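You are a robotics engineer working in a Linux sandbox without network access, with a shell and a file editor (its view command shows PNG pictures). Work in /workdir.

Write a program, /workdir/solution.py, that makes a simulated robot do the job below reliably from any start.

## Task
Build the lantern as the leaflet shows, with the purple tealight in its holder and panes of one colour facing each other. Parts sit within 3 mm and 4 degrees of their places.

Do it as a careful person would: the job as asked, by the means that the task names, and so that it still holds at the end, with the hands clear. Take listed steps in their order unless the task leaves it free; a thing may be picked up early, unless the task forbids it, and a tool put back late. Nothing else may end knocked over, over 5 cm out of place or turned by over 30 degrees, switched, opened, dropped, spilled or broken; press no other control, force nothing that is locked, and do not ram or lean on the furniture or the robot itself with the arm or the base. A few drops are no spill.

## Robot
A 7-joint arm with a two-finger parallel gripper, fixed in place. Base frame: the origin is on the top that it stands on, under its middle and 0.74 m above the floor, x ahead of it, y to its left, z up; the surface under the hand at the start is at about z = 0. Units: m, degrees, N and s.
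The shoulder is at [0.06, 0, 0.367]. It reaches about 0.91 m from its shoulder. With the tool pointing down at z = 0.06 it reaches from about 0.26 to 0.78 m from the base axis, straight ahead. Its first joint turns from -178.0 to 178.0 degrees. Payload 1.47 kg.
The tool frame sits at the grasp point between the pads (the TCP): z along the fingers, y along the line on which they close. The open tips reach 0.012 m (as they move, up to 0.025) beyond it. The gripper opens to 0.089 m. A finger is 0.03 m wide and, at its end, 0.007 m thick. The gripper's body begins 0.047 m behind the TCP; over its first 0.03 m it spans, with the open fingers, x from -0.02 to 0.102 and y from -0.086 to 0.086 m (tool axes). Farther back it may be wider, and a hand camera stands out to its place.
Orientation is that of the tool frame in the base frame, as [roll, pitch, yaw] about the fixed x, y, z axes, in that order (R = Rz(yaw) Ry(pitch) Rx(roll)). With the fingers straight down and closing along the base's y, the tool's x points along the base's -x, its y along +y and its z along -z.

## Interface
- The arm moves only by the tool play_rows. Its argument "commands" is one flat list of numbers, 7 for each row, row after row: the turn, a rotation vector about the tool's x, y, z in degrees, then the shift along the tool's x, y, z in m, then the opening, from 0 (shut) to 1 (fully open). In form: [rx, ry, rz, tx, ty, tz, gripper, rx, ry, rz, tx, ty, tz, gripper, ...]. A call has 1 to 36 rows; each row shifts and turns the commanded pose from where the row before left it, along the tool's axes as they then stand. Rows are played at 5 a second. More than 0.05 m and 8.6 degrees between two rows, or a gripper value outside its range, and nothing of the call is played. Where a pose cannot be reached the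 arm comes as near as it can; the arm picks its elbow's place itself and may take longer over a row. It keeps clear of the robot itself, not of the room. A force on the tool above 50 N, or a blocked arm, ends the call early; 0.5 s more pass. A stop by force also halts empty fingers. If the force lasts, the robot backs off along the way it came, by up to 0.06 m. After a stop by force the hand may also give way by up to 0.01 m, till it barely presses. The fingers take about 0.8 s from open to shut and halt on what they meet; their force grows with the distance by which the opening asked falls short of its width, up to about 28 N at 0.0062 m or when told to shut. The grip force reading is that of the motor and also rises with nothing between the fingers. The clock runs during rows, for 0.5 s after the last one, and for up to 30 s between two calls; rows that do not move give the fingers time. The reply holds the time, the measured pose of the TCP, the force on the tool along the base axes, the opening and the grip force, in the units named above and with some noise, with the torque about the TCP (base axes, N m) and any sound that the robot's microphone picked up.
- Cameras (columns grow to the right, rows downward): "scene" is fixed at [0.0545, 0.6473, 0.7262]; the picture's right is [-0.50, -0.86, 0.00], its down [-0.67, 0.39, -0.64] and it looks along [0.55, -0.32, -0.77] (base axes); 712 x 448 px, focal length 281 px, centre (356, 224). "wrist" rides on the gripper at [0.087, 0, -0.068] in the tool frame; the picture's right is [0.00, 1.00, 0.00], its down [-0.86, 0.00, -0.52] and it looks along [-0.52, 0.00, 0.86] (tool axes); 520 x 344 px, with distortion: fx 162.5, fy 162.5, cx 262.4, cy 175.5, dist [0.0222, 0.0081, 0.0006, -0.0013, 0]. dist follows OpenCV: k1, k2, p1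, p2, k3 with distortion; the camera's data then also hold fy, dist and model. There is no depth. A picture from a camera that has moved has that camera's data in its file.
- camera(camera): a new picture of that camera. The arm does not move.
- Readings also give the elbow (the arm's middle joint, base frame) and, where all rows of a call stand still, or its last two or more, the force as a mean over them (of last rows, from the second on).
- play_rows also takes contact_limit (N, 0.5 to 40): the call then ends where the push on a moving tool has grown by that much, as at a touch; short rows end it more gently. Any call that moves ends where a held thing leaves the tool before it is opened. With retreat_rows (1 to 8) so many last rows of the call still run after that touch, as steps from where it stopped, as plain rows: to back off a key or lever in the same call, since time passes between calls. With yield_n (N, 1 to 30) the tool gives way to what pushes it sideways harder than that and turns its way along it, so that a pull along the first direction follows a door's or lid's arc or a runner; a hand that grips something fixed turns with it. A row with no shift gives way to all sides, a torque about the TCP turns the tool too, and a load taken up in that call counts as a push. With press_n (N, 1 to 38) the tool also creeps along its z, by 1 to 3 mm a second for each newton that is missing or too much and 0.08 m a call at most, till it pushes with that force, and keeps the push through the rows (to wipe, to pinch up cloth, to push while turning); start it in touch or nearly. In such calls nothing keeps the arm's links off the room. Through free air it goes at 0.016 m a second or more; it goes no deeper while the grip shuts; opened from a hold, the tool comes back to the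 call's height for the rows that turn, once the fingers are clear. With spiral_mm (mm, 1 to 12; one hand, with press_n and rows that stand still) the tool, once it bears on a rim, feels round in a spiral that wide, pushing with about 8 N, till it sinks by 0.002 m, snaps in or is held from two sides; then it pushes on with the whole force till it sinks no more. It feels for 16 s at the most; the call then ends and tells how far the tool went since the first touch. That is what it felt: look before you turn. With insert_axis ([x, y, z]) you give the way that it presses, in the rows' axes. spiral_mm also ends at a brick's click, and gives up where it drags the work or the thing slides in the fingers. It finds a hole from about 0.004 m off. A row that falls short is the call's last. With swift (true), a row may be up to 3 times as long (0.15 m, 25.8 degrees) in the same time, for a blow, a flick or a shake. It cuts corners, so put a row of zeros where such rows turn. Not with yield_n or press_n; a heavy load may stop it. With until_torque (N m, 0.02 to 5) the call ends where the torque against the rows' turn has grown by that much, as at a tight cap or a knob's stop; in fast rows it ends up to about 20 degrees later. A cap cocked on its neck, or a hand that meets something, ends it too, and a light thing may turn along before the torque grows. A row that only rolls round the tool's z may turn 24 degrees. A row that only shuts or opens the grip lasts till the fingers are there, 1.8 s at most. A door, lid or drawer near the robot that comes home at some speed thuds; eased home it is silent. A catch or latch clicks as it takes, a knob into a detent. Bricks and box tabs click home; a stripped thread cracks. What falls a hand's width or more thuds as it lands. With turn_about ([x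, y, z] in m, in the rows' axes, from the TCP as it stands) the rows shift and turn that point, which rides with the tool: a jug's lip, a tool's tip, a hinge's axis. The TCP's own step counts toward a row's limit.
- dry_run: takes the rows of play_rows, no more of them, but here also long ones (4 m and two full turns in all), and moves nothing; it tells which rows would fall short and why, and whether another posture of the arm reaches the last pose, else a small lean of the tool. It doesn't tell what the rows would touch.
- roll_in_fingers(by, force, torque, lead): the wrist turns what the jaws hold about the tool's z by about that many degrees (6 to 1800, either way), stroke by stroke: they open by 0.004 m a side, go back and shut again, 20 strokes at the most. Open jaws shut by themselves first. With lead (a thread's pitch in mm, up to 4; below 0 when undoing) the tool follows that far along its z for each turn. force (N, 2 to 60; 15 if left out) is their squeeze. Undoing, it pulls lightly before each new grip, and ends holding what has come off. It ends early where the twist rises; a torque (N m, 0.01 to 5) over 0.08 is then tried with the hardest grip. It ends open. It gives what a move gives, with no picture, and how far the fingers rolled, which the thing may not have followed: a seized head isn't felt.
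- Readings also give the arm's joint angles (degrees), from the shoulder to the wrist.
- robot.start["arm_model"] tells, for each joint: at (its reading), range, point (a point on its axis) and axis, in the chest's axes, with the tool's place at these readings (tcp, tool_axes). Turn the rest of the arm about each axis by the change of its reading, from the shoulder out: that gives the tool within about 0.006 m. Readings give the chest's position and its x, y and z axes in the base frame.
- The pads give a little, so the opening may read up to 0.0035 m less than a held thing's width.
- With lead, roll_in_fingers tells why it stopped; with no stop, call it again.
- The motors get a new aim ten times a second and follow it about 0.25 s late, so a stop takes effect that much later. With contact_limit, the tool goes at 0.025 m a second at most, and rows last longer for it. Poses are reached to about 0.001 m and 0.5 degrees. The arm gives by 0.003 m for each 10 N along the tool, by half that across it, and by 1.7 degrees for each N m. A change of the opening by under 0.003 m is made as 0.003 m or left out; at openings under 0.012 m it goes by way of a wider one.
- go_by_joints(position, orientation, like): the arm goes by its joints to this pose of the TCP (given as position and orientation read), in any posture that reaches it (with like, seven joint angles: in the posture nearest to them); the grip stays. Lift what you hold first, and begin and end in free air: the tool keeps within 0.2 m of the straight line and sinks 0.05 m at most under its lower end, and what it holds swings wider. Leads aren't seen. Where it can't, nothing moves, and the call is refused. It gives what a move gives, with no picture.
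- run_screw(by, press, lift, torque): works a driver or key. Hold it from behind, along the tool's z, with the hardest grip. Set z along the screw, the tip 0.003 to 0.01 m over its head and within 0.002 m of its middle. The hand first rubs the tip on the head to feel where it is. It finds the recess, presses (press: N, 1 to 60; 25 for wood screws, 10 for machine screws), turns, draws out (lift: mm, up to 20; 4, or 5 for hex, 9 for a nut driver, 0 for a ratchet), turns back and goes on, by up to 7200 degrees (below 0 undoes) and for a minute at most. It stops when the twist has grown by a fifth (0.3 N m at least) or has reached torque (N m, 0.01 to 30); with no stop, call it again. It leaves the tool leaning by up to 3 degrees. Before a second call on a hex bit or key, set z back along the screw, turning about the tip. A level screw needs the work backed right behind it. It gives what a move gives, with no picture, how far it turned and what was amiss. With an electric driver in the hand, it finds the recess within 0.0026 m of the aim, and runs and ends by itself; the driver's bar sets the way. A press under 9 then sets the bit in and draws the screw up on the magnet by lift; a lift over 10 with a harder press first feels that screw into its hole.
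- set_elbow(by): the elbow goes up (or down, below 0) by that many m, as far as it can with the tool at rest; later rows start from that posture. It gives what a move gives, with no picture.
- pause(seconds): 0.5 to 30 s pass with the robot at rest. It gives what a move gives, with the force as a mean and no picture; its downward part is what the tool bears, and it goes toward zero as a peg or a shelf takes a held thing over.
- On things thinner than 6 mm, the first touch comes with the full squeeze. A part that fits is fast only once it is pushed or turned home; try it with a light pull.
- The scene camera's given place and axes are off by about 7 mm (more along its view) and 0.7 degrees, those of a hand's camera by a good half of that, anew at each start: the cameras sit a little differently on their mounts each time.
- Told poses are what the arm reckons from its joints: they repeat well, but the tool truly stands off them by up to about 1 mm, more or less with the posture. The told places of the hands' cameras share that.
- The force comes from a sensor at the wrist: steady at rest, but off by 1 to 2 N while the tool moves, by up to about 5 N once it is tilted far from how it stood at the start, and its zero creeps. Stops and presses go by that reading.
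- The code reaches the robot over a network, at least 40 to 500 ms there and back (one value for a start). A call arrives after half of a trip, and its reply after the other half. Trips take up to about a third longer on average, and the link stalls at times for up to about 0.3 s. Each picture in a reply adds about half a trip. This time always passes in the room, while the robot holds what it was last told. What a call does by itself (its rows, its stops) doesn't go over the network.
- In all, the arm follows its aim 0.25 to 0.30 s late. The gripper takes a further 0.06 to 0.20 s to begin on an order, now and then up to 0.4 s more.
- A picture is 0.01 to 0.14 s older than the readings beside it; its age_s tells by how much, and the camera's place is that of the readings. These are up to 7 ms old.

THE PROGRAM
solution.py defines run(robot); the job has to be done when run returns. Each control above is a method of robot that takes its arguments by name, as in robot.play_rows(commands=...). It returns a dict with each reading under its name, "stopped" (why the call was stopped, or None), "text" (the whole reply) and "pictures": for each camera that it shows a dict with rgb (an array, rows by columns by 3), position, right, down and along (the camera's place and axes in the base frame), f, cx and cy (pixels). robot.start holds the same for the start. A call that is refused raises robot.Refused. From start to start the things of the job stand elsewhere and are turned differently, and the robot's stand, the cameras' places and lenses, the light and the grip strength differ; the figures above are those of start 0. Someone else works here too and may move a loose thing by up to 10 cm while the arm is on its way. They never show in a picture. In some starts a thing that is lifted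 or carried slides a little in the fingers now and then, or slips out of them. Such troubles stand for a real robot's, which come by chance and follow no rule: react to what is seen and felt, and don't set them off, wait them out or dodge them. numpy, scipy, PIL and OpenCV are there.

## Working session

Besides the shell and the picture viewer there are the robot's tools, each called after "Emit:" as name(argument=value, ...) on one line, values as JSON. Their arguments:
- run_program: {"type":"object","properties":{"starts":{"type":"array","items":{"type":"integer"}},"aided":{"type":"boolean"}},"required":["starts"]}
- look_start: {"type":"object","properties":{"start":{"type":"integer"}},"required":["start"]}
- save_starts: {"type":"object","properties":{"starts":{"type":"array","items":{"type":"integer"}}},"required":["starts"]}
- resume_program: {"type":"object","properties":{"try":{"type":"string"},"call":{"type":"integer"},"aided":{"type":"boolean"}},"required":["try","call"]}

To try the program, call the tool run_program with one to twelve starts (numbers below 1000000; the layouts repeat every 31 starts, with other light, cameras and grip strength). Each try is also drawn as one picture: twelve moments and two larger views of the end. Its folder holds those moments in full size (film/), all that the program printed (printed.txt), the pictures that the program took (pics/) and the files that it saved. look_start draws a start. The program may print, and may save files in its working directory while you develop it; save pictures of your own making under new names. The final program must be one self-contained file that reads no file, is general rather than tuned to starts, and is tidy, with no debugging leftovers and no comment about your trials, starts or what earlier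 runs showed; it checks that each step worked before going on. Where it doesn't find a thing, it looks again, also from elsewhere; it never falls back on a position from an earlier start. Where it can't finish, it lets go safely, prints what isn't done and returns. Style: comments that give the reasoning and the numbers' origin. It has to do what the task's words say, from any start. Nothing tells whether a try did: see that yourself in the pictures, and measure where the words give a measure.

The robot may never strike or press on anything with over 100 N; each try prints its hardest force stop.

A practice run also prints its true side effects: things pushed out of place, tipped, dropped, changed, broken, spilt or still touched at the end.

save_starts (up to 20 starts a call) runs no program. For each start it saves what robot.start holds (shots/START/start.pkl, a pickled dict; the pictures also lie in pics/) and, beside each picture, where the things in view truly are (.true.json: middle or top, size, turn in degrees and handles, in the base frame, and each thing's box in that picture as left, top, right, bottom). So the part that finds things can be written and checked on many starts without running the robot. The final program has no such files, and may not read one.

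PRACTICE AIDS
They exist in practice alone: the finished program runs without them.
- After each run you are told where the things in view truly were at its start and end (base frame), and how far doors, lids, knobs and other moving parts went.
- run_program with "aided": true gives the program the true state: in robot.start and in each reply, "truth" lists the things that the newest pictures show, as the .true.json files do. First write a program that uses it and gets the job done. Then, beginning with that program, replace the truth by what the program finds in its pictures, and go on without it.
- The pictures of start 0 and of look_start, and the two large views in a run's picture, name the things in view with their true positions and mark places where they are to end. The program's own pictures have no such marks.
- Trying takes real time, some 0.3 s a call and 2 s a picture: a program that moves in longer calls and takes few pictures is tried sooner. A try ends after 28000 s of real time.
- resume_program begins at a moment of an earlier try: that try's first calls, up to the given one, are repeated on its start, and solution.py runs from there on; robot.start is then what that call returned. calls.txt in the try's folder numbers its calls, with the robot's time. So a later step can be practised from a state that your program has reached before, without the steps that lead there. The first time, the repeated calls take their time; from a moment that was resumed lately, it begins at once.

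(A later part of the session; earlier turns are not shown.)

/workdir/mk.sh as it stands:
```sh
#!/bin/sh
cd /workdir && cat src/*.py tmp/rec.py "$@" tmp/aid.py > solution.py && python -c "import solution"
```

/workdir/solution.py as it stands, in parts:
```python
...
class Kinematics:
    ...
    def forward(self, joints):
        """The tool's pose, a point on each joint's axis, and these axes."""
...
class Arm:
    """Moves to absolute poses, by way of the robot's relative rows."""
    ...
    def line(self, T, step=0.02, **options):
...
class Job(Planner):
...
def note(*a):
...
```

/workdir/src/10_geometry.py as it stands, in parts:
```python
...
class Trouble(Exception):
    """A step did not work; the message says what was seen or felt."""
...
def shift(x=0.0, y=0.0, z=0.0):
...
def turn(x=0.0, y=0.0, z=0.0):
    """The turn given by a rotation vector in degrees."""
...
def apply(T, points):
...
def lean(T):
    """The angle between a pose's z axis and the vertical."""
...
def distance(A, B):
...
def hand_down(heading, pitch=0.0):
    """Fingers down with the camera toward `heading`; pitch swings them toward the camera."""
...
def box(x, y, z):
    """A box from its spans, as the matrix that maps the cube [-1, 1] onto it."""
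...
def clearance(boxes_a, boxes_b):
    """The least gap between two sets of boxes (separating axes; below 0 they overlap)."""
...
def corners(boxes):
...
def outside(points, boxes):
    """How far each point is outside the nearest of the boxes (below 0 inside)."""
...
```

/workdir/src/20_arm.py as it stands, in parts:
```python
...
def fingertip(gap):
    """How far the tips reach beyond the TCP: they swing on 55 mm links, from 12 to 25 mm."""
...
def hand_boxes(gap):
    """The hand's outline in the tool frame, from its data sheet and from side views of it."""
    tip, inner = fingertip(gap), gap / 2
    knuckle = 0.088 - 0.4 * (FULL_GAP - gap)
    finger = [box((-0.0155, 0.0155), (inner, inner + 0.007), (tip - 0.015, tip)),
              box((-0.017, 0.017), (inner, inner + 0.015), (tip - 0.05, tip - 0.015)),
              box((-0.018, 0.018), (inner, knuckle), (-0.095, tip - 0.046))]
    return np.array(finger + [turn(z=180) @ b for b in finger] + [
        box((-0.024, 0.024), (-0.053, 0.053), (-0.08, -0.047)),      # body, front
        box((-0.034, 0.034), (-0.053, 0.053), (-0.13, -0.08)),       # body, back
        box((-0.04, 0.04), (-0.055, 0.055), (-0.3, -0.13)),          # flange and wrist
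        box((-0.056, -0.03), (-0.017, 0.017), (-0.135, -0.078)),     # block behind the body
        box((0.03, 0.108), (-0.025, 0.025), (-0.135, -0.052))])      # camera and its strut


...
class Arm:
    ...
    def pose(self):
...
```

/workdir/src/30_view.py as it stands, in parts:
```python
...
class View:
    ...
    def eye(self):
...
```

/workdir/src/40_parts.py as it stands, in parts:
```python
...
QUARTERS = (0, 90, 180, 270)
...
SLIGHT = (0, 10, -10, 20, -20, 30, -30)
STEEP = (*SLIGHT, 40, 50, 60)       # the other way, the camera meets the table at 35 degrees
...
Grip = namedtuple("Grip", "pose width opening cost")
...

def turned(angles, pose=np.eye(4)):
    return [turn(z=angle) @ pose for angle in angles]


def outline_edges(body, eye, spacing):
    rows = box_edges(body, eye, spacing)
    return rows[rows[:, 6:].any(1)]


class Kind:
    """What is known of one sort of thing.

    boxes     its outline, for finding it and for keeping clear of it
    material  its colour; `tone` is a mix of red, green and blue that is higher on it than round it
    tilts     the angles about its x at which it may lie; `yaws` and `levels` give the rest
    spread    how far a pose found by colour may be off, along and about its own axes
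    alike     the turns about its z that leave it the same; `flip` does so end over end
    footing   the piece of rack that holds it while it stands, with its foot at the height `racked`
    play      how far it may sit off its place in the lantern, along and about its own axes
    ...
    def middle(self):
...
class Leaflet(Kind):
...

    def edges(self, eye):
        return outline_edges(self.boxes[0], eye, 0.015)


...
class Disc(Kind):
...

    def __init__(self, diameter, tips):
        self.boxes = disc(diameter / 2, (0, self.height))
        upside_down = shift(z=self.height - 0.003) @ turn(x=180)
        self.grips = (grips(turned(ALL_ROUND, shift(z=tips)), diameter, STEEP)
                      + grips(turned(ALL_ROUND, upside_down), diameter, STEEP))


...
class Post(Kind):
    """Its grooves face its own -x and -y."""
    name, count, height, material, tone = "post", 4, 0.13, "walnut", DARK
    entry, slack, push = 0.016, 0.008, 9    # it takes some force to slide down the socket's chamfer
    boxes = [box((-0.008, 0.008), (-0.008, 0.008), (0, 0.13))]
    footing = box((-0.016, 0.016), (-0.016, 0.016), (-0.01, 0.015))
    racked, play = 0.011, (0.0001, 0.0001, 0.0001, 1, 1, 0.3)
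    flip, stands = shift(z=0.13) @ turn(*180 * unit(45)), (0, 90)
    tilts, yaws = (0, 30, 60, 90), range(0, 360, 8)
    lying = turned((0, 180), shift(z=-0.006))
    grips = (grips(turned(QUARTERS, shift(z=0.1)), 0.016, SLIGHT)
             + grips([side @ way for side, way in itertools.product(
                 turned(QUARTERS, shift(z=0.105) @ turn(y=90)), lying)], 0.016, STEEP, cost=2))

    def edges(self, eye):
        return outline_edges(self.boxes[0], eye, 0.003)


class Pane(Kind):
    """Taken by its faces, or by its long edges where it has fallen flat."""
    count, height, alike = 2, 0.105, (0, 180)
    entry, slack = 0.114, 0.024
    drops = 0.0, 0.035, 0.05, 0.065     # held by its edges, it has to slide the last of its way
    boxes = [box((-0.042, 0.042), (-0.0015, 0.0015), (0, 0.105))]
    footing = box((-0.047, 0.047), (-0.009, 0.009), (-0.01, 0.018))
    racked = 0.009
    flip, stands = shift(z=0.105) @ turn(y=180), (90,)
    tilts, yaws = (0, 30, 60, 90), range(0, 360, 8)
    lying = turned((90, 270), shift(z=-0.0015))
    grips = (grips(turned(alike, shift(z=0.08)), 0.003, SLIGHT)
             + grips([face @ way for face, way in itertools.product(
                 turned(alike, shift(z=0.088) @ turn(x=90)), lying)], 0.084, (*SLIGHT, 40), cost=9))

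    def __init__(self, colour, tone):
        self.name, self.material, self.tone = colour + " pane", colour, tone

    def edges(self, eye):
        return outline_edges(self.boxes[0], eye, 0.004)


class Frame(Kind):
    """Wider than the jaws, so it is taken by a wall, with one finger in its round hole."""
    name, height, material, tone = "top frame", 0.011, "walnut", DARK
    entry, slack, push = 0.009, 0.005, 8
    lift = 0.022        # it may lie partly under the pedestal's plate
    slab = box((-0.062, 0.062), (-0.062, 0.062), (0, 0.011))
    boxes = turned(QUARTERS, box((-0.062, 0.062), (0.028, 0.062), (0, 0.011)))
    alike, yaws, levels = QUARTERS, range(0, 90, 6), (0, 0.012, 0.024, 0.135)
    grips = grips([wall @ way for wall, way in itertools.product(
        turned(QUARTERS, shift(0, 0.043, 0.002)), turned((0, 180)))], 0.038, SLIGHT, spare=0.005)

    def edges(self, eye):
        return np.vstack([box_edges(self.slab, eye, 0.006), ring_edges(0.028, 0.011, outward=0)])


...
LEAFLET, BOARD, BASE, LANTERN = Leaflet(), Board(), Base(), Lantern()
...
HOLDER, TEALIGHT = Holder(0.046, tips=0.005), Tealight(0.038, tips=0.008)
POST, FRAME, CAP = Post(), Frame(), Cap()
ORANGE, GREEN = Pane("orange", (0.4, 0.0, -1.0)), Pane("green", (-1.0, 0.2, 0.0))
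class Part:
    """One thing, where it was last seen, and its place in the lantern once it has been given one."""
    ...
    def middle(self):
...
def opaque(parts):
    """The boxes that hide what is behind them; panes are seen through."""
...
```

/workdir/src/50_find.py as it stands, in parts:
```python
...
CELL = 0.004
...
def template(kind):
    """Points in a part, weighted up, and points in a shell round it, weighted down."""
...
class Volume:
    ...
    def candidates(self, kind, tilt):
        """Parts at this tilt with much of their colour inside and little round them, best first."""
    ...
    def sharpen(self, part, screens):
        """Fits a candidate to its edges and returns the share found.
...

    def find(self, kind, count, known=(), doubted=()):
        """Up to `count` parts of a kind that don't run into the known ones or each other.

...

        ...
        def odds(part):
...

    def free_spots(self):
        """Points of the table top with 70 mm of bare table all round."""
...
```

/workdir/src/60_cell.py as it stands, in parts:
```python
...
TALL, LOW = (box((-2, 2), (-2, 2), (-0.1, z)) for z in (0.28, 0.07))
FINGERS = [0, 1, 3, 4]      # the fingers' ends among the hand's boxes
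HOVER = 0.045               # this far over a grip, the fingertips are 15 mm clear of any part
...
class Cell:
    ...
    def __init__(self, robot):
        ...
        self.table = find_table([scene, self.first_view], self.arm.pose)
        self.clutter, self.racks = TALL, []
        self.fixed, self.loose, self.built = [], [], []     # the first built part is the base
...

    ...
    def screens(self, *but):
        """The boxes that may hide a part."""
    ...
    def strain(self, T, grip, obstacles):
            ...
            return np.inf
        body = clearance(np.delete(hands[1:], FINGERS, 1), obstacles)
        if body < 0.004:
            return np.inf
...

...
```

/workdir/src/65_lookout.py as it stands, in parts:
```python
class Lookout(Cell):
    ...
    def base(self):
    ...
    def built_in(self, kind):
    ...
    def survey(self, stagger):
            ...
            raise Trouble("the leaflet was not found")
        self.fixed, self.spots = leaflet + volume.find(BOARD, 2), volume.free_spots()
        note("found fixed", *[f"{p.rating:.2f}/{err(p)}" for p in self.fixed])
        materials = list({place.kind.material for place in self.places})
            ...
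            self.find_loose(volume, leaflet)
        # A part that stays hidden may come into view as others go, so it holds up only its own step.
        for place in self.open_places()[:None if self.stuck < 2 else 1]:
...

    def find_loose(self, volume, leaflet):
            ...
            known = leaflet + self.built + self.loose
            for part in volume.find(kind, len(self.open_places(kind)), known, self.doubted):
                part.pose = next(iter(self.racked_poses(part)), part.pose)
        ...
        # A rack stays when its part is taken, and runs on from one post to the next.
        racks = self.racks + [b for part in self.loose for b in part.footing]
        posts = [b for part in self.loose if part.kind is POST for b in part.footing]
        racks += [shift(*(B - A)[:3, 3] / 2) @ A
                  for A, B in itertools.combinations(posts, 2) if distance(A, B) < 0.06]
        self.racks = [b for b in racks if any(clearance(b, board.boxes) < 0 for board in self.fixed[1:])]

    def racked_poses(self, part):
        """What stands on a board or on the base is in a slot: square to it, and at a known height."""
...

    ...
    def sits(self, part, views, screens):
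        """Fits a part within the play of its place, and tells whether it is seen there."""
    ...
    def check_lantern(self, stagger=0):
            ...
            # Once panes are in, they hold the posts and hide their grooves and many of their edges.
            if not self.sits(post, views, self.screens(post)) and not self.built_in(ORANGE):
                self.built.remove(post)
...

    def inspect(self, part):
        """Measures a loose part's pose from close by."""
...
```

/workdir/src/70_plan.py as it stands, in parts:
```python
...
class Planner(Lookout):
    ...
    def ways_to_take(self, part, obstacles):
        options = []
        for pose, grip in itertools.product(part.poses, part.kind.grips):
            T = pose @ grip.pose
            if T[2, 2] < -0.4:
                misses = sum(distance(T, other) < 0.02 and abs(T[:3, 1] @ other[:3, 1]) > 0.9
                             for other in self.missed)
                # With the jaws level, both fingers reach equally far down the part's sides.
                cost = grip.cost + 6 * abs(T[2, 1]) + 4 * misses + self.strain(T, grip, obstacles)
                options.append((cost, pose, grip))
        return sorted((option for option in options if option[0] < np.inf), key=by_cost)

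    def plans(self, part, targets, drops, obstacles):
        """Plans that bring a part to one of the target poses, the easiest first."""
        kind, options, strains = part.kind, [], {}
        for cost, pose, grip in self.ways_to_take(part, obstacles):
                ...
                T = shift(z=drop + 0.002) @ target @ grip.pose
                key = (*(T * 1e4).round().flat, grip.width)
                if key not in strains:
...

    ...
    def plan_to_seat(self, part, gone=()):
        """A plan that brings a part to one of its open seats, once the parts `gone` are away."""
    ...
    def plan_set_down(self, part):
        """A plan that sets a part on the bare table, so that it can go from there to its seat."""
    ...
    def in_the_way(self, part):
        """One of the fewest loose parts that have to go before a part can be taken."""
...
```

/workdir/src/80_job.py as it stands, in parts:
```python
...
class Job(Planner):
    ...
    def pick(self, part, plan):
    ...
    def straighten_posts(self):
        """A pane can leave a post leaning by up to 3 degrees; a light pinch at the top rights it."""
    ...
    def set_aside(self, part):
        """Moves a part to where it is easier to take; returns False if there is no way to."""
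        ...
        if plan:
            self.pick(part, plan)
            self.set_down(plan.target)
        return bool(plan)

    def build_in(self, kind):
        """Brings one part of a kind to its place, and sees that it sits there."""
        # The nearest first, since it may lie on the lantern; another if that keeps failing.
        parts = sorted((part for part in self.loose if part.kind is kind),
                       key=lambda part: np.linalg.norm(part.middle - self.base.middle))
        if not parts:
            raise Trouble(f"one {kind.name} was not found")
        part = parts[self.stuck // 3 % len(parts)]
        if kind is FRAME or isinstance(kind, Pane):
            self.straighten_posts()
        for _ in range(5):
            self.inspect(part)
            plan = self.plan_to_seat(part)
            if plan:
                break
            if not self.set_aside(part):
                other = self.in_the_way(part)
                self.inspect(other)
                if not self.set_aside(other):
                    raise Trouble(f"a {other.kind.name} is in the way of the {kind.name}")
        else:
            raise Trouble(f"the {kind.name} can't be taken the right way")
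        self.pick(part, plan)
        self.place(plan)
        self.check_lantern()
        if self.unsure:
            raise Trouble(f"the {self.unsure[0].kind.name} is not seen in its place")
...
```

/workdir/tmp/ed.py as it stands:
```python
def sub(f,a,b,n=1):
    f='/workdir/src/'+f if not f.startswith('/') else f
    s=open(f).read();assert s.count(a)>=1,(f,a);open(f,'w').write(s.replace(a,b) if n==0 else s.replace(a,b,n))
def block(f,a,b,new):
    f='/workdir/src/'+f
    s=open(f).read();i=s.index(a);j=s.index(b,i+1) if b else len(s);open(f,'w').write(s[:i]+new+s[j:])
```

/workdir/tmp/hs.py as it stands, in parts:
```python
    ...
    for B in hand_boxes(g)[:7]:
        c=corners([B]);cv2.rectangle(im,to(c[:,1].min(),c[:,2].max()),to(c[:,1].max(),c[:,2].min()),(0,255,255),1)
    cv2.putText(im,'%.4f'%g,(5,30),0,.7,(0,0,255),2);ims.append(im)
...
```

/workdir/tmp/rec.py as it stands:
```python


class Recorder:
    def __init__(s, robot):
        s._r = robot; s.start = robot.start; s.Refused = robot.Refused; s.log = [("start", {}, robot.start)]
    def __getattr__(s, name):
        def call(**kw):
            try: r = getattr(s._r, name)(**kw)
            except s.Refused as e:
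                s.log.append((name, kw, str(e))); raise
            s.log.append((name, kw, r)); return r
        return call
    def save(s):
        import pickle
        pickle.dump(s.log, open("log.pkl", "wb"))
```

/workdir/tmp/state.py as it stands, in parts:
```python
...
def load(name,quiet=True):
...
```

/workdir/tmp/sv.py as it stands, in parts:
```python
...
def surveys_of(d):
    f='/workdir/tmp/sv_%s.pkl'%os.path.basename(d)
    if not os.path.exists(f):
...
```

```bash
cd /workdir/tmp; python - <<'E'
from ed import *
block('50_find.py','    def find(self','    def free_spots','''    def find(self, kind, count, known=(), odds=lambda part: 1.0):
        """Up to `count` parts of a kind that don't run into the known ones or each other."""
        points, weights = template(kind)

        def free(part, others):
            # The base and the holder have hollows for other parts to sit in.
            taken = [b for other in others if other.kind not in (BASE, HOLDER) for b in other.boxes]
            core = apply(part.pose, points[weights > 0])
            return not taken or np.mean(outside(core, taken) < 0.003) < 0.35

        rated, found = [], []
        for tilt in kind.tilts if count else ():
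            rough = (pair for pair in self.candidates(kind, tilt) if free(pair[1], known))
            for score, part in itertools.islice(rough, count + 4):
                rating = score * self.sharpen(part, [*self.screens, *opaque(known)])
                part.rating = rating  # DEV
                if rating > 0.035:      # parts in plain view rate 0.12 or more
                    rated.append((-rating * odds(part), part))
        for _, part in sorted(rated, key=by_cost):
            if len(found) < count and free(part, [*known, *found]):
                found.append(part)
        return found

''')
sub('65_lookout.py','known, self.doubted):','known, self.odds):')
sub('65_lookout.py','''    def racked_poses(self''','''    def odds(self, part):
        """A thing can lean or lie in many more ways than stand, so such poses fit more often by chance."""
        tilt = min(lean(part.pose), 180 - lean(part.pose))
        doubts = sum(np.linalg.norm(part.middle - other.middle) < 0.015
                     for other in self.doubted if other.kind is part.kind)
        likely = 2.0 if self.racked_poses(part) else np.interp(tilt, (8, 20, 70, 85), (1, 0.6, 0.6, 1))
        return likely * 0.5 ** doubts

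    def racked_poses(self''')
# racks are kept once only
sub('65_lookout.py','''        racks = self.racks + [b for part in self.loose for b in part.footing]
''','''        racks = [b for part in self.loose for b in part.footing]
''')
sub('65_lookout.py','''        self.racks = [b for b in racks if any(clearance(b, board.boxes) < 0 for board in self.fixed[1:])]
''','''        racks += [old for old in self.racks if all(distance(old, new) > 0.01 for new in racks)]
        self.racks = [b for b in racks if any(clearance(b, board.boxes) < 0 for board in self.fixed[1:])]
''')
# hand model
block('20_arm.py','    finger = [box(','    return np.array(finger','''    finger = [box((-0.0155, 0.0155), (inner, inner + 0.007), (tip - 0.015, tip)),
              box((-0.017, 0.017), (inner, inner + 0.015), (tip - 0.067, tip - 0.015)),
              shift(0, inner + 0.015, tip - 0.044) @ turn(x=-35)           # the link flares out
              @ box((-0.018, 0.018), (0, 0.038), (-0.018, 0)),
              box((-0.018, 0.018), (inner, knuckle), (-0.095, tip - 0.065))]
''')
sub('60_cell.py','FINGERS = [0, 1, 3, 4] ','FINGERS = [0, 1, 4, 5] ')
sub('hs.py'.join(['/workdir/tmp/','']),"""        c=corners([B]);cv2.rectangle(im,to(c[:,1].min(),c[:,2].max()),to(c[:,1].max(),c[:,2].min()),(0,255,255),1)""","""        c=corners([B])[[0,1,3,2]];cv2.polylines(im,[np.array([to(*p[1:]) for p in c])],True,(0,255,255),1)""")
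sub('/workdir/tmp/hs.py','[:7]','[:9]')
E
python hs.py; python - <<'E'
import cv2
cv2.imwrite('a.png',cv2.resize(cv2.imread('a.png'),None,fx=.6,fy=.6,interpolation=cv2.INTER_AREA))
E
export OMP_NUM_THREADS=1 OPENBLAS_NUM_THREADS=1; (python sv.py '019_*' '020_*' > o1.txt 2>&1 &)
```

```text
{0.09: (np.float32(124.91385), 629, 0.0888), 0.07: (np.float32(85.507256), 44, 0.066), 0.05: (np.float32(91.78042), 56, 0.046), 0.06: (np.float32(83.08574), 85, 0.058), 0.04: (np.float32(103.67213), 276, 0.036), 0.02: (np.float32(97.70346), 245, 0.016), 0.0: (np.float32(110.862015), 446, 0.0029)}
```

View /workdir/tmp/a.png

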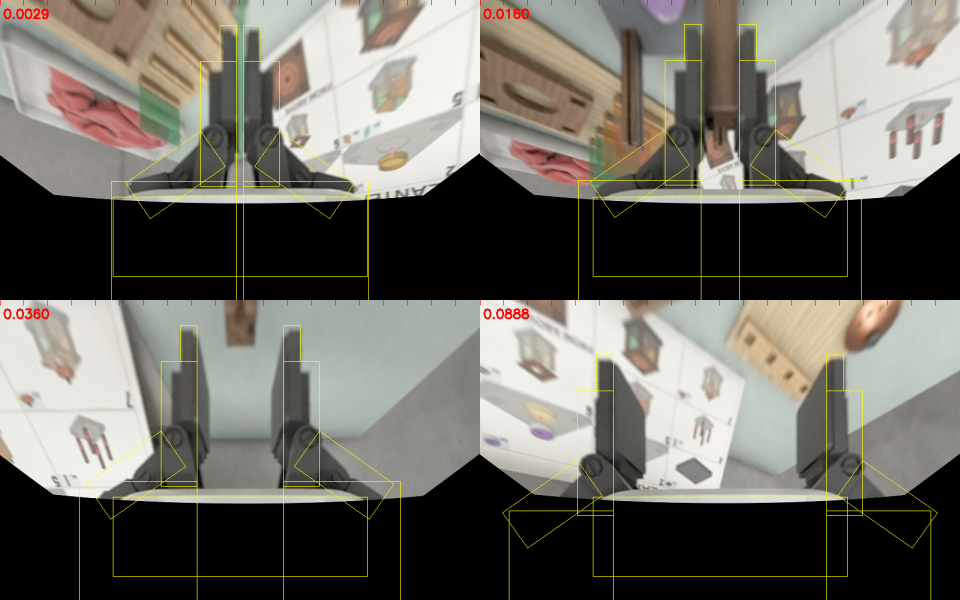

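```bash
cd /workdir/tmp; python - <<'E'
from ed import *
block('40_parts.py','def turned(','def outline_edges','''def turned(angles, pose=np.eye(4)):
    return [turn(z=angle) @ pose for angle in angles]


def crosswise(faces, depth):
    """Places `depth` behind the middle plane of a lying part, for a hand that faces either way."""
    return [face @ way for face in faces for way in turned((0, 180), shift(z=-depth))]


def fitting(boxes, choices):
    """The grips with which a part stays 3 mm clear of the hand's body and its inner links."""
    def palm(gap):
        return [*hand_boxes(gap)[8:], box((-0.018, 0.018), (-0.05, 0.05), (-0.06, fingertip(gap) - 0.048))]

    return [grip for grip in choices if clearance(boxes, grip.pose @ palm(grip.opening)) > 0.003]


''')
block('40_parts.py','''    lying = turned((0, 180), shift(z=-0.006))''','''
    def edges''','''    grips = grips(turned(QUARTERS, shift(z=0.1)), 0.016, SLIGHT) + [
        grip for z, cost in ((0.105, 2), (0.12, 4), (0.085, 4), (0.065, 5))
        for grip in grips(crosswise(turned(QUARTERS, shift(z=z) @ turn(y=90)), 0.006), 0.016, STEEP, cost=cost)]
    grips = fitting(boxes, grips)
''')
block('40_parts.py','''    lying = turned((90, 270), shift(z=-0.0015))''','''
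    def __init__''','''    grips = grips(turned(alike, shift(z=0.08)), 0.003, SLIGHT) + [
        grip for z, cost in ((0.088, 7), (0.07, 8), (0.0525, 9)) for depth, more in ((0.007, 0), (0.0015, 2))
        for grip in grips(crosswise(turned((0, 180), shift(z=z) @ turn(x=90) @ turn(z=90)), depth),
                          0.084, STEEP, cost=cost + more)]
    grips = fitting(boxes, grips)
''')
block('40_parts.py','''    grips = grips([wall @ way''','''
    def edges''','''    # The finger has to be in the middle of the hole, or it wedges the frame askew. On its board
    # the frame lies on 7 mm rails, so the tips can pass its underside.
    grips = [Grip(wall @ hand_down(heading, pitch) @ shift(z=depth - fingertip(0.038)), 0.038, 0.048, cost)
             for wall in turned(QUARTERS, shift(0, 0.043, 0.0055)) for heading in (0, 180)
             for pitch, depth, cost in ((0, 0.0075, 0), (0, 0.0035, 2), (10, 0.0065, 3), (-10, 0.0065, 3),
                                        (10, 0.002, 6), (-10, 0.002, 6), (20, 0.0045, 7), (-20, 0.0045, 7))]
''')
block('70_plan.py','''        for pose, grip in itertools.product(part.poses, part.kind.grips):''','''        return sorted((option''','''        for pose, grip in itertools.product(part.poses, part.kind.grips):
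            T = pose @ grip.pose
            if T[2, 2] < -0.4:
                misses = sum(distance(T, other) < 0.02 and abs(T[:3, 1] @ other[:3, 1]) > 0.9
                             for other in self.missed)
                strain = self.strain(T, grip, obstacles)
                if strain == np.inf and grip.opening > grip.width + 0.011:
                    # In a tight spot 4 mm of room each side will do; parts are measured to 1 or 2.
                    grip = grip._replace(opening=grip.width + 0.008)
                    strain = 2 + self.strain(T, grip, obstacles)
                # With the jaws level, both fingers reach equally far down the part's sides.
                options.append((grip.cost + 6 * abs(T[2, 1]) + 4 * misses + strain, pose, grip))
''')
sub('70_plan.py','key = (*(T * 1e4).round().flat, grip.width)','key = (*(T * 1e4).round().flat, grip.opening)')
E
cat > r4.py <<'E'
from r1 import *
import time
print(len(POST.grips),len(ORANGE.grips),len(FRAME.grips))
def show(j,part):
    t0=time.time();p=j.plan_to_seat(part);w='seat'
    if not p: p=j.plan_set_down(part);w='down'
    if p: T=p.pose@p.grip.pose;print(w,'lean %.0f/%.0f'%(180-lean(T),180-lean(p.target@p.grip.pose)),'cost',p.grip.cost,'open',p.grip.opening,'drop',p.drop,'%.0fs'%(time.time()-t0))
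    else: print('NONE','%.0fs'%(time.time()-t0))
    return p
if __name__=='__main__':
  for n in ('020_start9_770','020_start9_274','020_start10_540'):
    j=load(n);part=min((p for p in j.loose if 20<lean(p.pose)<160),key=lambda p:p.middle[2]);j.racks=j.racks[-14:];show(j,part)
  for n in range(16):
    j=load('L%d'%n)
    for pl in j.places[:-2]:
        j.loose.remove([p for p in j.loose if p.kind is pl.kind][0]);j.built.append(Part(pl.kind,j.base.pose@pl.pose,pl))
    print(n,end=' ');show(j,[p for p in j.loose if p.kind is FRAME][0])
E
OMP_NUM_THREADS=1 python r4.py
```

```text
344 254 64
seat lean 20/70 cost 4.0 open 0.024 drop 0.0 1s
seat lean 10/80 cost 5.0 open 0.024 drop 0.0 1s
seat lean 65/40 cost 14.0 open 0.089 drop 0.05 3s
0 seat lean 1/0 cost 0 open 0.048 drop 0.0 1s
1 seat lean 10/10 cost 3 open 0.048 drop 0.0 0s
2 seat lean 0/0 cost 0 open 0.048 drop 0.0 0s
3 seat lean 1/0 cost 0 open 0.048 drop 0.0 0s
4 seat lean 0/0 cost 0 open 0.048 drop 0.0 0s
5 seat lean 0/0 cost 0 open 0.048 drop 0.0 0s
6 seat lean 19/20 cost 7 open 0.048 drop 0.0 0s
7 seat lean 1/0 cost 0 open 0.048 drop 0.0 0s
8 seat lean 9/10 cost 3 open 0.048 drop 0.0 0s
9 seat lean 1/0 cost 0 open 0.048 drop 0.0 0s
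10 seat lean 1/0 cost 0 open 0.048 drop 0.0 0s
11 seat lean 1/0 cost 0 open 0.048 drop 0.0 0s
12 seat lean 0/0 cost 0 open 0.048 drop 0.0 0s
13 seat lean 1/0 cost 0 open 0.048 drop 0.0 1s
14 seat lean 1/0 cost 0 open 0.048 drop 0.0 0s
15 seat lean 1/0 cost 0 open 0.048 drop 0.0 0s
```

```bash
cd /workdir/tmp; python - <<'E'
from ed import *
block('50_find.py','    def free_spots',None,'''    def bareness(self):
        """A 48 mm grid on the table top, and how far each point is inside (or below 0 outside) its bare parts."""
        bare = np.pad(self.shares["table"][0] > 0.4, 1)
        depth = (ndimage.distance_transform_edt(bare) - ndimage.distance_transform_edt(~bare))[1::12, 1::12]
        rows, columns = np.indices(depth.shape).reshape(2, -1)
        return apply(self.corner, np.c_[columns, rows, 0 * rows] * 12 * CELL), depth.ravel() * CELL


''')
sub('65_lookout.py','''        self.fixed, self.spots = leaflet + volume.find(BOARD, 2), volume.free_spots()
''','''        self.fixed = leaflet + volume.find(BOARD, 2)
        grid, bareness = volume.bareness()
''')
sub('65_lookout.py','''        # A part that stays hidden''','''        strange = outside(grid, [b for part in self.parts() for b in part.boxes + part.footing]) > 0.03
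        self.spots = grid[bareness > 0.07]
        self.heaps = [shift(*point) @ HEAP for point in grid[strange & (bareness < -0.01)]]
        # A part that stays hidden''')
sub('60_cell.py','''FINGERS =''','''HEAP = box((-0.034, 0.034), (-0.034, 0.034), (0, 0.055))     # a piece of the tray, or of what else lies about
FINGERS =''')
sub('60_cell.py','self.clutter, self.racks = TALL, []','self.clutter, self.racks, self.heaps = TALL, [], []')
sub('60_cell.py','''        body = clearance(np.delete(hands[1:], FINGERS, 1), obstacles)
''','''        # Only the fingers may go down among the heaps, and feel their way there.
        body = clearance(np.delete(hands[1:], FINGERS, 1), [*obstacles, *self.heaps])
''')
sub('65_lookout.py','''            if not self.sits(post, views, self.screens(post)) and not self.built_in(ORANGE):''','''            if not self.sits(post, views, self.screens(post)) and self.built[-1].kind is POST:''')
block('80_job.py','    def build_in(self','        self.pick(part, plan)\n        self.place','''    def build_in(self, kind):
        """Brings one part of a step to its place, and sees that it sits there."""
        # The nearest first, since it may lie on the lantern; another if that keeps failing.
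        parts = sorted((part for part in self.loose if type(part.kind) is type(kind)),
                       key=lambda part: np.linalg.norm(part.middle - self.base.middle))
        if not parts:
            raise Trouble(f"one {kind.name} was not found")
        part = parts[self.stuck // 2 % len(parts)]
        if kind is FRAME or isinstance(kind, Pane):
            self.straighten_posts()
        for _ in range(6):
            self.inspect(part)
            plan = self.plan_to_seat(part)
            if plan:
                break
            if not self.set_aside(part):
                other = self.in_the_way(part)
                if other in parts:
                    part = other
                    continue
                self.inspect(other)
                if not self.set_aside(other):
                    raise Trouble(f"a {other.kind.name} is in the way of the {part.kind.name}")
        else:
            raise Trouble(f"the {part.kind.name} can't be taken the right way")
''')
E
cat o1.txt | grep -v '\[\]'; wc -l o1.txt; grep -n "leaflet" ../src/40_parts.py | head -3; python pics.py 1 020_start11:9 
```

```text
9 o1.txt
92:    name, height, material, tone = "leaflet", 0.265, "paper", (1.0, 0, 0)
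275:def leaflet_places():
276:    """Every part's place in the base's frame, in the leaflet's order."""
```

```bash
cd /workdir; cat > tmp/drop.py <<'E'
# dev only: lets go of parts on purpose, to practise getting them back
SETBACKS, SETBACKS_IN_A_ROW = 40, 5
DROP = dict(P={'holder': .35, 'tealight': .35, 'post': .4, 'orange pane': .4, 'green pane': .4, 'top frame': .5, 'cap': .6}, f=None, seen=set(), salt=0)
_carry, _swing = Job.carry, Arm.swing
def carry(self, T):
    key = (self.held.kind.name, len(self.built))
    if 'rng' not in DROP: DROP['rng'] = np.random.default_rng(int(self.robot.start['pictures']['wrist']['rgb'].sum()) + DROP['salt'])
    rng = DROP['rng']; DROP['f'] = None
    if key not in DROP['seen'] and rng.random() < DROP['P'][key[0]]:
        DROP['f'] = 0.0 if rng.random() < .35 else rng.uniform(0, .95)
    DROP['seen'].add(key)
    return _carry(self, T)
def swing(self, T, first, last, hop_size):
    f, DROP['f'] = DROP['f'], None
    if f is None: return _swing(self, T, first, last, hop_size)
    mid = first + f * (last - first)
    if f: _swing(self, self.kinematics.forward(mid)[0], first, mid, hop_size)
    self.grip(self.gap + .012); self.grip(self.gap); self.line(shift(z=.04) @ self.aim); self.grip(0)
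    note('DROPPED at', f, self.pose[:3, 3] * 1000)
    return 'dropped on purpose'
Job.carry, Arm.swing = carry, swing
E
./mk.sh tmp/drop.py; python tmp/lint.py solution.py; sleep 420; cat tmp/o1.txt | grep -v '\[\]'; wc -l tmp/o1.txt
```

```text
undefined {}
self attrs set()
unused ['__getattr__']
34 tmp/o1.txt
```

```bash
cd /workdir; sleep 100; cat tmp/o1.txt | grep -v '\[\]'; wc -l tmp/o1.txt; pgrep -f sv.py; cp solution.py old/sol_021.py
```

```text
34 tmp/o1.txt
```

Emit:
run_program(starts=[31,32,33,34,37,39], aided=true)

```text
start 31: the program ran to its end; ended at 1327 s after 662 calls; force stops 0; side effects: none; picture: runs/021_start31/film.png
truly, at the start (base frame, m): lantern base middle [0.494, -0.019, 0.013], turned -144.0 degrees; corner post middle [0.748, 0.201, 0.076], turned 45.0 degrees; orange pane middle [0.366, -0.149, 0.062], turned -54.0 degrees; corner post middle [0.71, 0.162, 0.076], turned 135.0 degrees; green pane middle [0.279, -0.213, 0.062], turned -54.0 degrees; corner post middle [0.672, 0.124, 0.076], turned 45.0 degrees; orange pane middle [0.322, -0.181, 0.062], turned -54.0 degrees; corner post middle [0.634, 0.086, 0.076], turned 135.0 degrees; green pane middle [0.235, -0.245, 0.062], turned -54.0 degrees; candle holder middle [0.654, 0.358, 0.012], turned 133.0 degrees; purple tealight middle [0.559, 0.134, 0.017], turned 140.0 degrees; top frame middle [0.225, -0.098, 0.022], turned -144.0 degrees; chimney cap middle [0.632, 0.271, 0.032], turned 45.0 degrees; post board middle [0.626, 0.208, 0.013], turned -135.0 degrees
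truly, at the end (base frame, m): lantern base middle [0.494, -0.019, 0.013], turned -144.0 degrees; corner post middle [0.43, -0.008, 0.075], turned -54.0 degrees; orange pane middle [0.366, -0.149, 0.062], turned -54.0 degrees; corner post middle [0.797, -0.016, 0.011], turned -139.0 degrees; green pane middle [0.279, -0.213, 0.062], turned -54.0 degrees; corner post middle [0.484, -0.083, 0.075], turned 36.0 degrees; orange pane middle [0.322, -0.181, 0.062], turned -54.0 degrees; corner post middle [0.668, 0.01, 0.008], turned 134.0 degrees; green pane middle [0.235, -0.245, 0.062], turned -54.0 degrees; candle holder middle [0.494, -0.018, 0.029], turned 77.0 degrees; purple tealight middle [0.494, -0.018, 0.036], turned -155.0 degrees; top frame middle [0.225, -0.098, 0.022], turned -144.0 degrees; chimney cap middle [0.632, 0.271, 0.032], turned 45.0 degrees; post board middle [0.626, 0.208, 0.013], turned -135.0 degrees; lantern leaflet middle [0.64, -0.158, 0.133], turned -139.0 degrees
Setback: the arm stopped on its way (dropped on purpose).
Setback: there is no way to bring the post to its place.
Setback: there is no way to bring the post to its place.
Setback: there is no way to bring the post to its place.
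Setback: the arm stopped on its way (the held thing left the tool; the commanded pose is now the measured one).
Setback: a post's grooves could not be made out.
Setback: there is no way to bring the post to its place.
Setback: there is no way to bring the post to its place.
Setback: a post's grooves could not be made out.
Setback: a post's grooves could not be made out.
Setback: there is no way to bring the post to its place.
Not done; still to go in: post, post, orange pane, orange pane, green pane, green pane, top frame, cap.

start 32: the program ran to its end; ended at 3909 s after 2334 calls; force stops 0; side effects: none; picture: runs/021_start32/film.png
truly, at the start (base frame, m): lantern base middle [0.417, 0.108, 0.013], turned 149.0 degrees; corner post middle [0.754, 0.194, 0.076], turned 43.0 degrees; orange pane middle [0.339, -0.122, 0.062], turned -43.0 degrees; corner post middle [0.715, 0.158, 0.076], turned 133.0 degrees; green pane middle [0.265, -0.201, 0.062], turned -43.0 degrees; corner post middle [0.675, 0.121, 0.076], turned 43.0 degrees; orange pane middle [0.302, -0.162, 0.062], turned -43.0 degrees; corner post middle [0.635, 0.084, 0.076], turned 133.0 degrees; green pane middle [0.229, -0.241, 0.062], turned -43.0 degrees; candle holder middle [0.665, 0.22, 0.016], turned 122.0 degrees; purple tealight middle [0.614, 0.149, 0.017], turned -108.0 degrees; top frame middle [0.192, -0.098, 0.022], turned -133.0 degrees; chimney cap middle [0.636, 0.326, 0.032], turned -19.0 degrees; lantern leaflet middle [0.606, -0.216, 0.133], turned -135.0 degrees; pane board middle [0.23, -0.134, 0.014], turned -133.0 degrees; red t-shirt middle [0.115, -0.337, 0.027], its own corners (two of the hem, then the upper outer ends) [[0.042, -0.373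, 0.005], [0.097, -0.209, 0.006], [0.179, -0.31, 0.005], [0.109, -0.361, 0.005]], the middle of its top edge [0.181, -0.309, 0.006], 19% lying open
truly, at the end (base frame, m): lantern base middle [0.417, 0.108, 0.013], turned 149.0 degrees; corner post middle [0.401, 0.175, 0.076], turned -121.0 degrees; orange pane middle [0.442, 0.151, 0.079], turned -31.0 degrees; corner post middle [0.484, 0.126, 0.076], turned 149.0 degrees; green pane middle [0.464, 0.086, 0.101], turned 63.0 degrees; corner post middle [0.343, 0.089, 0.08], turned -31.0 degrees; orange pane middle [0.406, 0.1, 0.047], turned 34.0 degrees; corner post middle [0.435, 0.04, 0.076], turned 59.0 degrees; green pane middle [0.225, -0.235, 0.061], turned -43.0 degrees; top frame middle [0.193, -0.098, 0.022], turned -133.0 degrees; chimney cap middle [0.636, 0.326, 0.032], turned -19.0 degrees; red t-shirt middle [0.115, -0.337, 0.027], its own corners (two of the hem, then the upper outer ends) [[0.042, -0.373, 0.005], [0.097, -0.209, 0.006], [0.179, -0.31, 0.005], [0.109, -0.361, 0.005]], the middle of its top edge [0.181, -0.309, 0.006], 19% lying open; pane board middle [0.231, -0.133, 0.014], turned -133.0 degrees; plastic tray middle [0.092, -0.332, 0.018], turned -135.0 degrees; lantern leaflet middle [0.606, -0.216, 0.133], turned -135.0 degrees
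Setback: the holder has been moved.
Setback: the arm stopped on its way (dropped on purpose).
Setback: the arm stopped on its way (dropped on purpose).
Setback: the arm stopped on its way (dropped on purpose).
Setback: the orange pane is not seen in its place.
Setback: a post has left its socket.
Setback: the orange pane is not seen in its place.
Setback: the post binds in its slot.
Setback: a post has left its socket.
Setback: the fingers met something beside the post.
Setback: the post binds in its slot.
Setback: the post is not seen in its place.
Setback: there is no way to bring the orange pane to its place.
Setback: the orange pane is not where it was seen.
Setback: the orange pane is not where it was seen.
Setback: there is no way to bring the orange pane to its place.
Setback: the green pane is not seen in its place.
Setback: the orange pane is not where it was seen.
Setback: the green pane does not go in.
Not done; still to go in: orange pane, green pane, green pane, top frame, cap.

start 33: the program ran to its end; ended at 4637 s after 2665 calls; force stops 0; side effects: none; picture: runs/021_start33/film.png
truly, at the start (base frame, m): lantern base middle [0.275, -0.26, 0.013], turned -114.0 degrees; corner post middle [0.621, -0.387, 0.076], turned 0.0 degrees; orange pane middle [0.104, -0.381, 0.062], turned -95.0 degrees; corner post middle [0.567, -0.387, 0.076], turned 90.0 degrees; green pane middle [-0.004, -0.372, 0.062], turned -95.0 degrees; corner post middle [0.513, -0.387, 0.076], turned 0.0 degrees; orange pane middle [0.05, -0.376, 0.062], turned -95.0 degrees; corner post middle [0.459, -0.387, 0.076], turned 90.0 degrees; green pane middle [-0.057, -0.367, 0.062], turned -95.0 degrees; candle holder middle [0.517, -0.221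, 0.016], turned 156.0 degrees; purple tealight middle [0.52, -0.434, 0.014], turned -179.0 degrees; top frame middle [0.033, -0.25, 0.022], turned 175.0 degrees; chimney cap middle [0.664, -0.273, 0.028], turned 72.0 degrees; post board middle [0.54, -0.295, 0.013], turned -180.0 degrees; lantern leaflet middle [0.295, -0.575, 0.133], turned 180.0 degrees
truly, at the end (base frame, m): lantern base middle [0.275, -0.26, 0.013], turned -114.0 degrees; corner post middle [0.251, -0.2, 0.075], turned -113.0 degrees; orange pane middle [0.293, -0.218, 0.079], turned -24.0 degrees; corner post middle [0.336, -0.237, 0.075], turned 157.0 degrees; green pane middle [0.232, -0.243, 0.079], turned -114.0 degrees; corner post middle [0.233, -0.304, 0.091], turned -22.0 degrees; orange pane middle [0.257, -0.302, 0.079], turned 155.0 degrees; corner post middle [0.298, -0.321, 0.075], turned 66.0 degrees; green pane middle [0.318, -0.278, 0.079], turned -114.0 degrees; top frame middle [0.034, -0.252, 0.022], turned 174.0 degrees; chimney cap middle [0.664, -0.273, 0.028], turned 72.0 degrees; pane board middle [0.028, -0.302, 0.014], turned 175.0 degrees; lantern leaflet middle [0.295, -0.575, 0.133], turned 180.0 degrees; red t-shirt middle [-0.207, -0.32, 0.027], its own corners (two of the hem, then the upper outer ends) [[-0.284, -0.294, 0.005], [-0.13, -0.217, 0.006], [-0.143, -0.345, 0.005], [-0.228, -0.333, 0.005]], the middle of its top edge [-0.14, -0.347, 0.006], 19% lying open; plastic tray middle [-0.22, -0.3, 0.018], turned -180.0 degrees
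Setback: the arm stopped on its way (dropped on purpose).
Setback: the post found nothing to rest on.
Setback: the post found nothing to rest on.
Setback: the post found nothing to rest on.
Setback: the post found nothing to rest on.
Setback: the post found nothing to rest on.
Setback: the post found nothing to rest on.
Setback: the post found nothing to rest on.
Setback: the orange pane found nothing to rest on.
Could not put it back: the orange pane found nothing to rest on.
Setback: the orange pane does not go in.
Setback: the arm stopped on its way (dropped on purpose).
Setback: the top frame does not go in.
Could not put it back: the top frame found nothing to rest on.
Setback: the top frame found nothing to rest on.
Could not put it back: the top frame found nothing to rest on.
Setback: the top frame does not go in.
Could not put it back: the top frame found nothing to rest on.
Setback: the top frame found nothing to rest on.
Could not put it back: the top frame found nothing to rest on.
Setback: the top frame found nothing to rest on.
Could not put it back: the top frame found nothing to rest on.
Not done; still to go in: top frame, cap.

start 34: the program ran to its end; ended at 523 s after 323 calls; force stops 0; side effects: none; picture: runs/021_start34/film.png
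truly, at the start (base frame, m): lantern base middle [0.433, -0.011, 0.013], turned -11.0 degrees; corner post middle [0.748, 0.201, 0.076], turned 45.0 degrees; orange pane middle [0.367, -0.152, 0.062], turned -45.0 degrees; corner post middle [0.71, 0.162, 0.076], turned 135.0 degrees; green pane middle [0.291, -0.228, 0.062], turned -45.0 degrees; corner post middle [0.672, 0.124, 0.076], turned 45.0 degrees; orange pane middle [0.329, -0.19, 0.062], turned -45.0 degrees; corner post middle [0.634, 0.086, 0.076], turned 135.0 degrees; green pane middle [0.253, -0.266, 0.062], turned -45.0 degrees; candle holder middle [0.475, 0.189, 0.013], turned -24.0 degrees; purple tealight middle [0.566, 0.216, 0.017], turned -125.0 degrees; top frame middle [0.221, -0.122, 0.022], turned -135.0 degrees; chimney cap middle [0.717, 0.26, 0.032], turned -135.0 degrees; post board middle [0.626, 0.208, 0.013], turned -135.0 degrees
truly, at the end (base frame, m): lantern base middle [0.433, -0.011, 0.013], turned -11.0 degrees; corner post middle [0.748, 0.201, 0.076], turned 45.0 degrees; orange pane middle [0.367, -0.152, 0.062], turned -45.0 degrees; corner post middle [0.71, 0.162, 0.076], turned 135.0 degrees; green pane middle [0.291, -0.228, 0.062], turned -45.0 degrees; corner post middle [0.553, -0.028, 0.008], turned -41.0 degrees; orange pane middle [0.329, -0.19, 0.062], turned -45.0 degrees; corner post middle [0.469, -0.066, 0.075], turned 79.0 degrees; green pane middle [0.253, -0.266, 0.062], turned -45.0 degrees; candle holder middle [0.433, -0.011, 0.029], turned -119.0 degrees; purple tealight middle [0.433, -0.011, 0.036], turned -151.0 degrees; top frame middle [0.221, -0.122, 0.022], turned -135.0 degrees; chimney cap middle [0.717, 0.26, 0.032], turned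 -135.0 degrees; lantern leaflet middle [0.601, -0.189, 0.133], turned -133.0 degrees; post board middle [0.626, 0.208, 0.013], turned -135.0 degrees
Setback: the arm stopped on its way (dropped on purpose).
Setback: the arm stopped on its way (dropped on purpose).
Setback: the arm stopped on its way (dropped on purpose).
Setback: there is no room to look over the table.
Setback: there is no room to look over the table.
Setback: there is no room to look over the table.
Setback: there is no room to look over the table.
Not done; still to go in: post, post, post, orange pane, orange pane, green pane, green pane, top frame, cap.

start 37: the program ran to its end; ended at 1376 s after 702 calls; force stops 0; side effects: none; picture: runs/021_start37/film.png
truly, at the start (base frame, m): lantern base middle [0.35, 0.051, 0.013], turned 1.0 degrees; corner post middle [0.677, 0.201, 0.076], turned 45.0 degrees; orange pane middle [0.3, -0.168, 0.062], turned -44.0 degrees; corner post middle [0.639, 0.162, 0.076], turned 135.0 degrees; green pane middle [0.225, -0.245, 0.062], turned -44.0 degrees; corner post middle [0.601, 0.124, 0.076], turned 45.0 degrees; orange pane middle [0.262, -0.206, 0.062], turned -44.0 degrees; corner post middle [0.563, 0.086, 0.076], turned 135.0 degrees; green pane middle [0.187, -0.284, 0.062], turned -44.0 degrees; candle holder middle [0.667, 0.27, 0.013], turned 42.0 degrees; purple tealight middle [0.537, 0.172, 0.017], turned -176.0 degrees; top frame middle [0.154, -0.14, 0.022], turned -134.0 degrees; chimney cap middle [0.535, 0.288, 0.032], turned -40.0 degrees; post board middle [0.555, 0.208, 0.013], turned -135.0 degrees; lantern leaflet middle [0.553, -0.164, 0.133], turned -135.0 degrees
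truly, at the end (base frame, m): lantern base middle [0.35, 0.051, 0.013], turned 1.0 degrees; corner post middle [0.395, 0.098, 0.075], turned -179.0 degrees; orange pane middle [0.3, -0.168, 0.062], turned -44.0 degrees; corner post middle [0.397, 0.006, 0.075], turned 91.0 degrees; green pane middle [0.225, -0.245, 0.062], turned -44.0 degrees; corner post middle [0.305, 0.004, 0.075], turned 1.0 degrees; orange pane middle [0.262, -0.206, 0.062], turned -44.0 degrees; corner post middle [0.638, 0.088, 0.008], turned 135.0 degrees; green pane middle [0.187, -0.284, 0.062], turned -44.0 degrees; candle holder middle [0.35, 0.051, 0.029], turned 8.0 degrees; purple tealight middle [0.35, 0.052, 0.036], turned 134.0 degrees; top frame middle [0.154, -0.14, 0.022], turned -134.0 degrees; chimney cap middle [0.535, 0.288, 0.032], turned -40.0 degrees; post board middle [0.555, 0.208, 0.013], turned -135.0 degrees; lantern leaflet middle [0.553, -0.164, 0.133], turned -135.0 degrees
Setback: the arm stopped on its way (dropped on purpose).
Setback: the arm stopped on its way (dropped on purpose).
Setback: there is no way to bring the post to its place.
Setback: there is no way to bring the post to its place.
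Setback: there is no way to bring the post to its place.
Setback: there is no way to bring the post to its place.
Setback: there is no way to bring the post to its place.
Setback: there is no way to bring the post to its place.
Setback: there is no way to bring the post to its place.
Setback: there is no way to bring the post to its place.
Setback: there is no way to bring the post to its place.
Not done; still to go in: post, orange pane, orange pane, green pane, green pane, top frame, cap.

start 39: the program ran to its end; ended at 568 s after 317 calls; force stops 0; side effects: none; picture: runs/021_start39/film.png
truly, at the start (base frame, m): lantern base middle [0.3, 0.276, 0.013], turned 47.0 degrees; corner post middle [0.387, 0.621, 0.076], turned 90.0 degrees; orange pane middle [0.357, 0.104, 0.062], turned -1.0 degrees; corner post middle [0.387, 0.567, 0.076], turned -180.0 degrees; green pane middle [0.356, -0.004, 0.062], turned -1.0 degrees; corner post middle [0.387, 0.513, 0.076], turned 90.0 degrees; orange pane middle [0.356, 0.05, 0.062], turned -1.0 degrees; corner post middle [0.387, 0.459, 0.076], turned -180.0 degrees; green pane middle [0.355, -0.058, 0.062], turned -1.0 degrees; candle holder middle [0.217, 0.476, 0.016], turned 90.0 degrees; purple tealight middle [0.304, 0.502, 0.017], turned -64.0 degrees; top frame middle [0.232, 0.023, 0.022], turned -91.0 degrees; chimney cap middle [0.268, 0.627, 0.032], turned 166.0 degrees; post board middle [0.295, 0.54, 0.013], turned -90.0 degrees
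truly, at the end (base frame, m): lantern base middle [0.3, 0.276, 0.013], turned 47.0 degrees; corner post middle [0.387, 0.621, 0.076], turned 90.0 degrees; orange pane middle [0.357, 0.104, 0.062], turned -1.0 degrees; corner post middle [0.387, 0.567, 0.076], turned -180.0 degrees; green pane middle [0.356, -0.004, 0.062], turned -1.0 degrees; corner post middle [0.324, 0.402, 0.014], turned 26.0 degrees; orange pane middle [0.356, 0.05, 0.062], turned -1.0 degrees; corner post middle [0.365, 0.279, 0.075], turned 137.0 degrees; green pane middle [0.355, -0.058, 0.062], turned -1.0 degrees; candle holder middle [0.299, 0.275, 0.029], turned 60.0 degrees; purple tealight middle [0.299, 0.275, 0.036], turned -166.0 degrees; top frame middle [0.232, 0.023, 0.022], turned -91.0 degrees; chimney cap middle [0.268, 0.627, 0.032], turned 166.0 degrees; lantern leaflet middle [0.553, 0.297, 0.133], turned -89.0 degrees
Setback: the arm stopped on its way (dropped on purpose).
Setback: the arm stopped on its way (dropped on purpose).
Setback: the arm stopped on its way (dropped on purpose).
Setback: there is no room to look over the table.
Setback: there is no room to look over the table.
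Setback: there is no room to look over the table.
Setback: there is no room to look over the table.
Not done; still to go in: post, post, post, orange pane, orange pane, green pane, green pane, top frame, cap.
```

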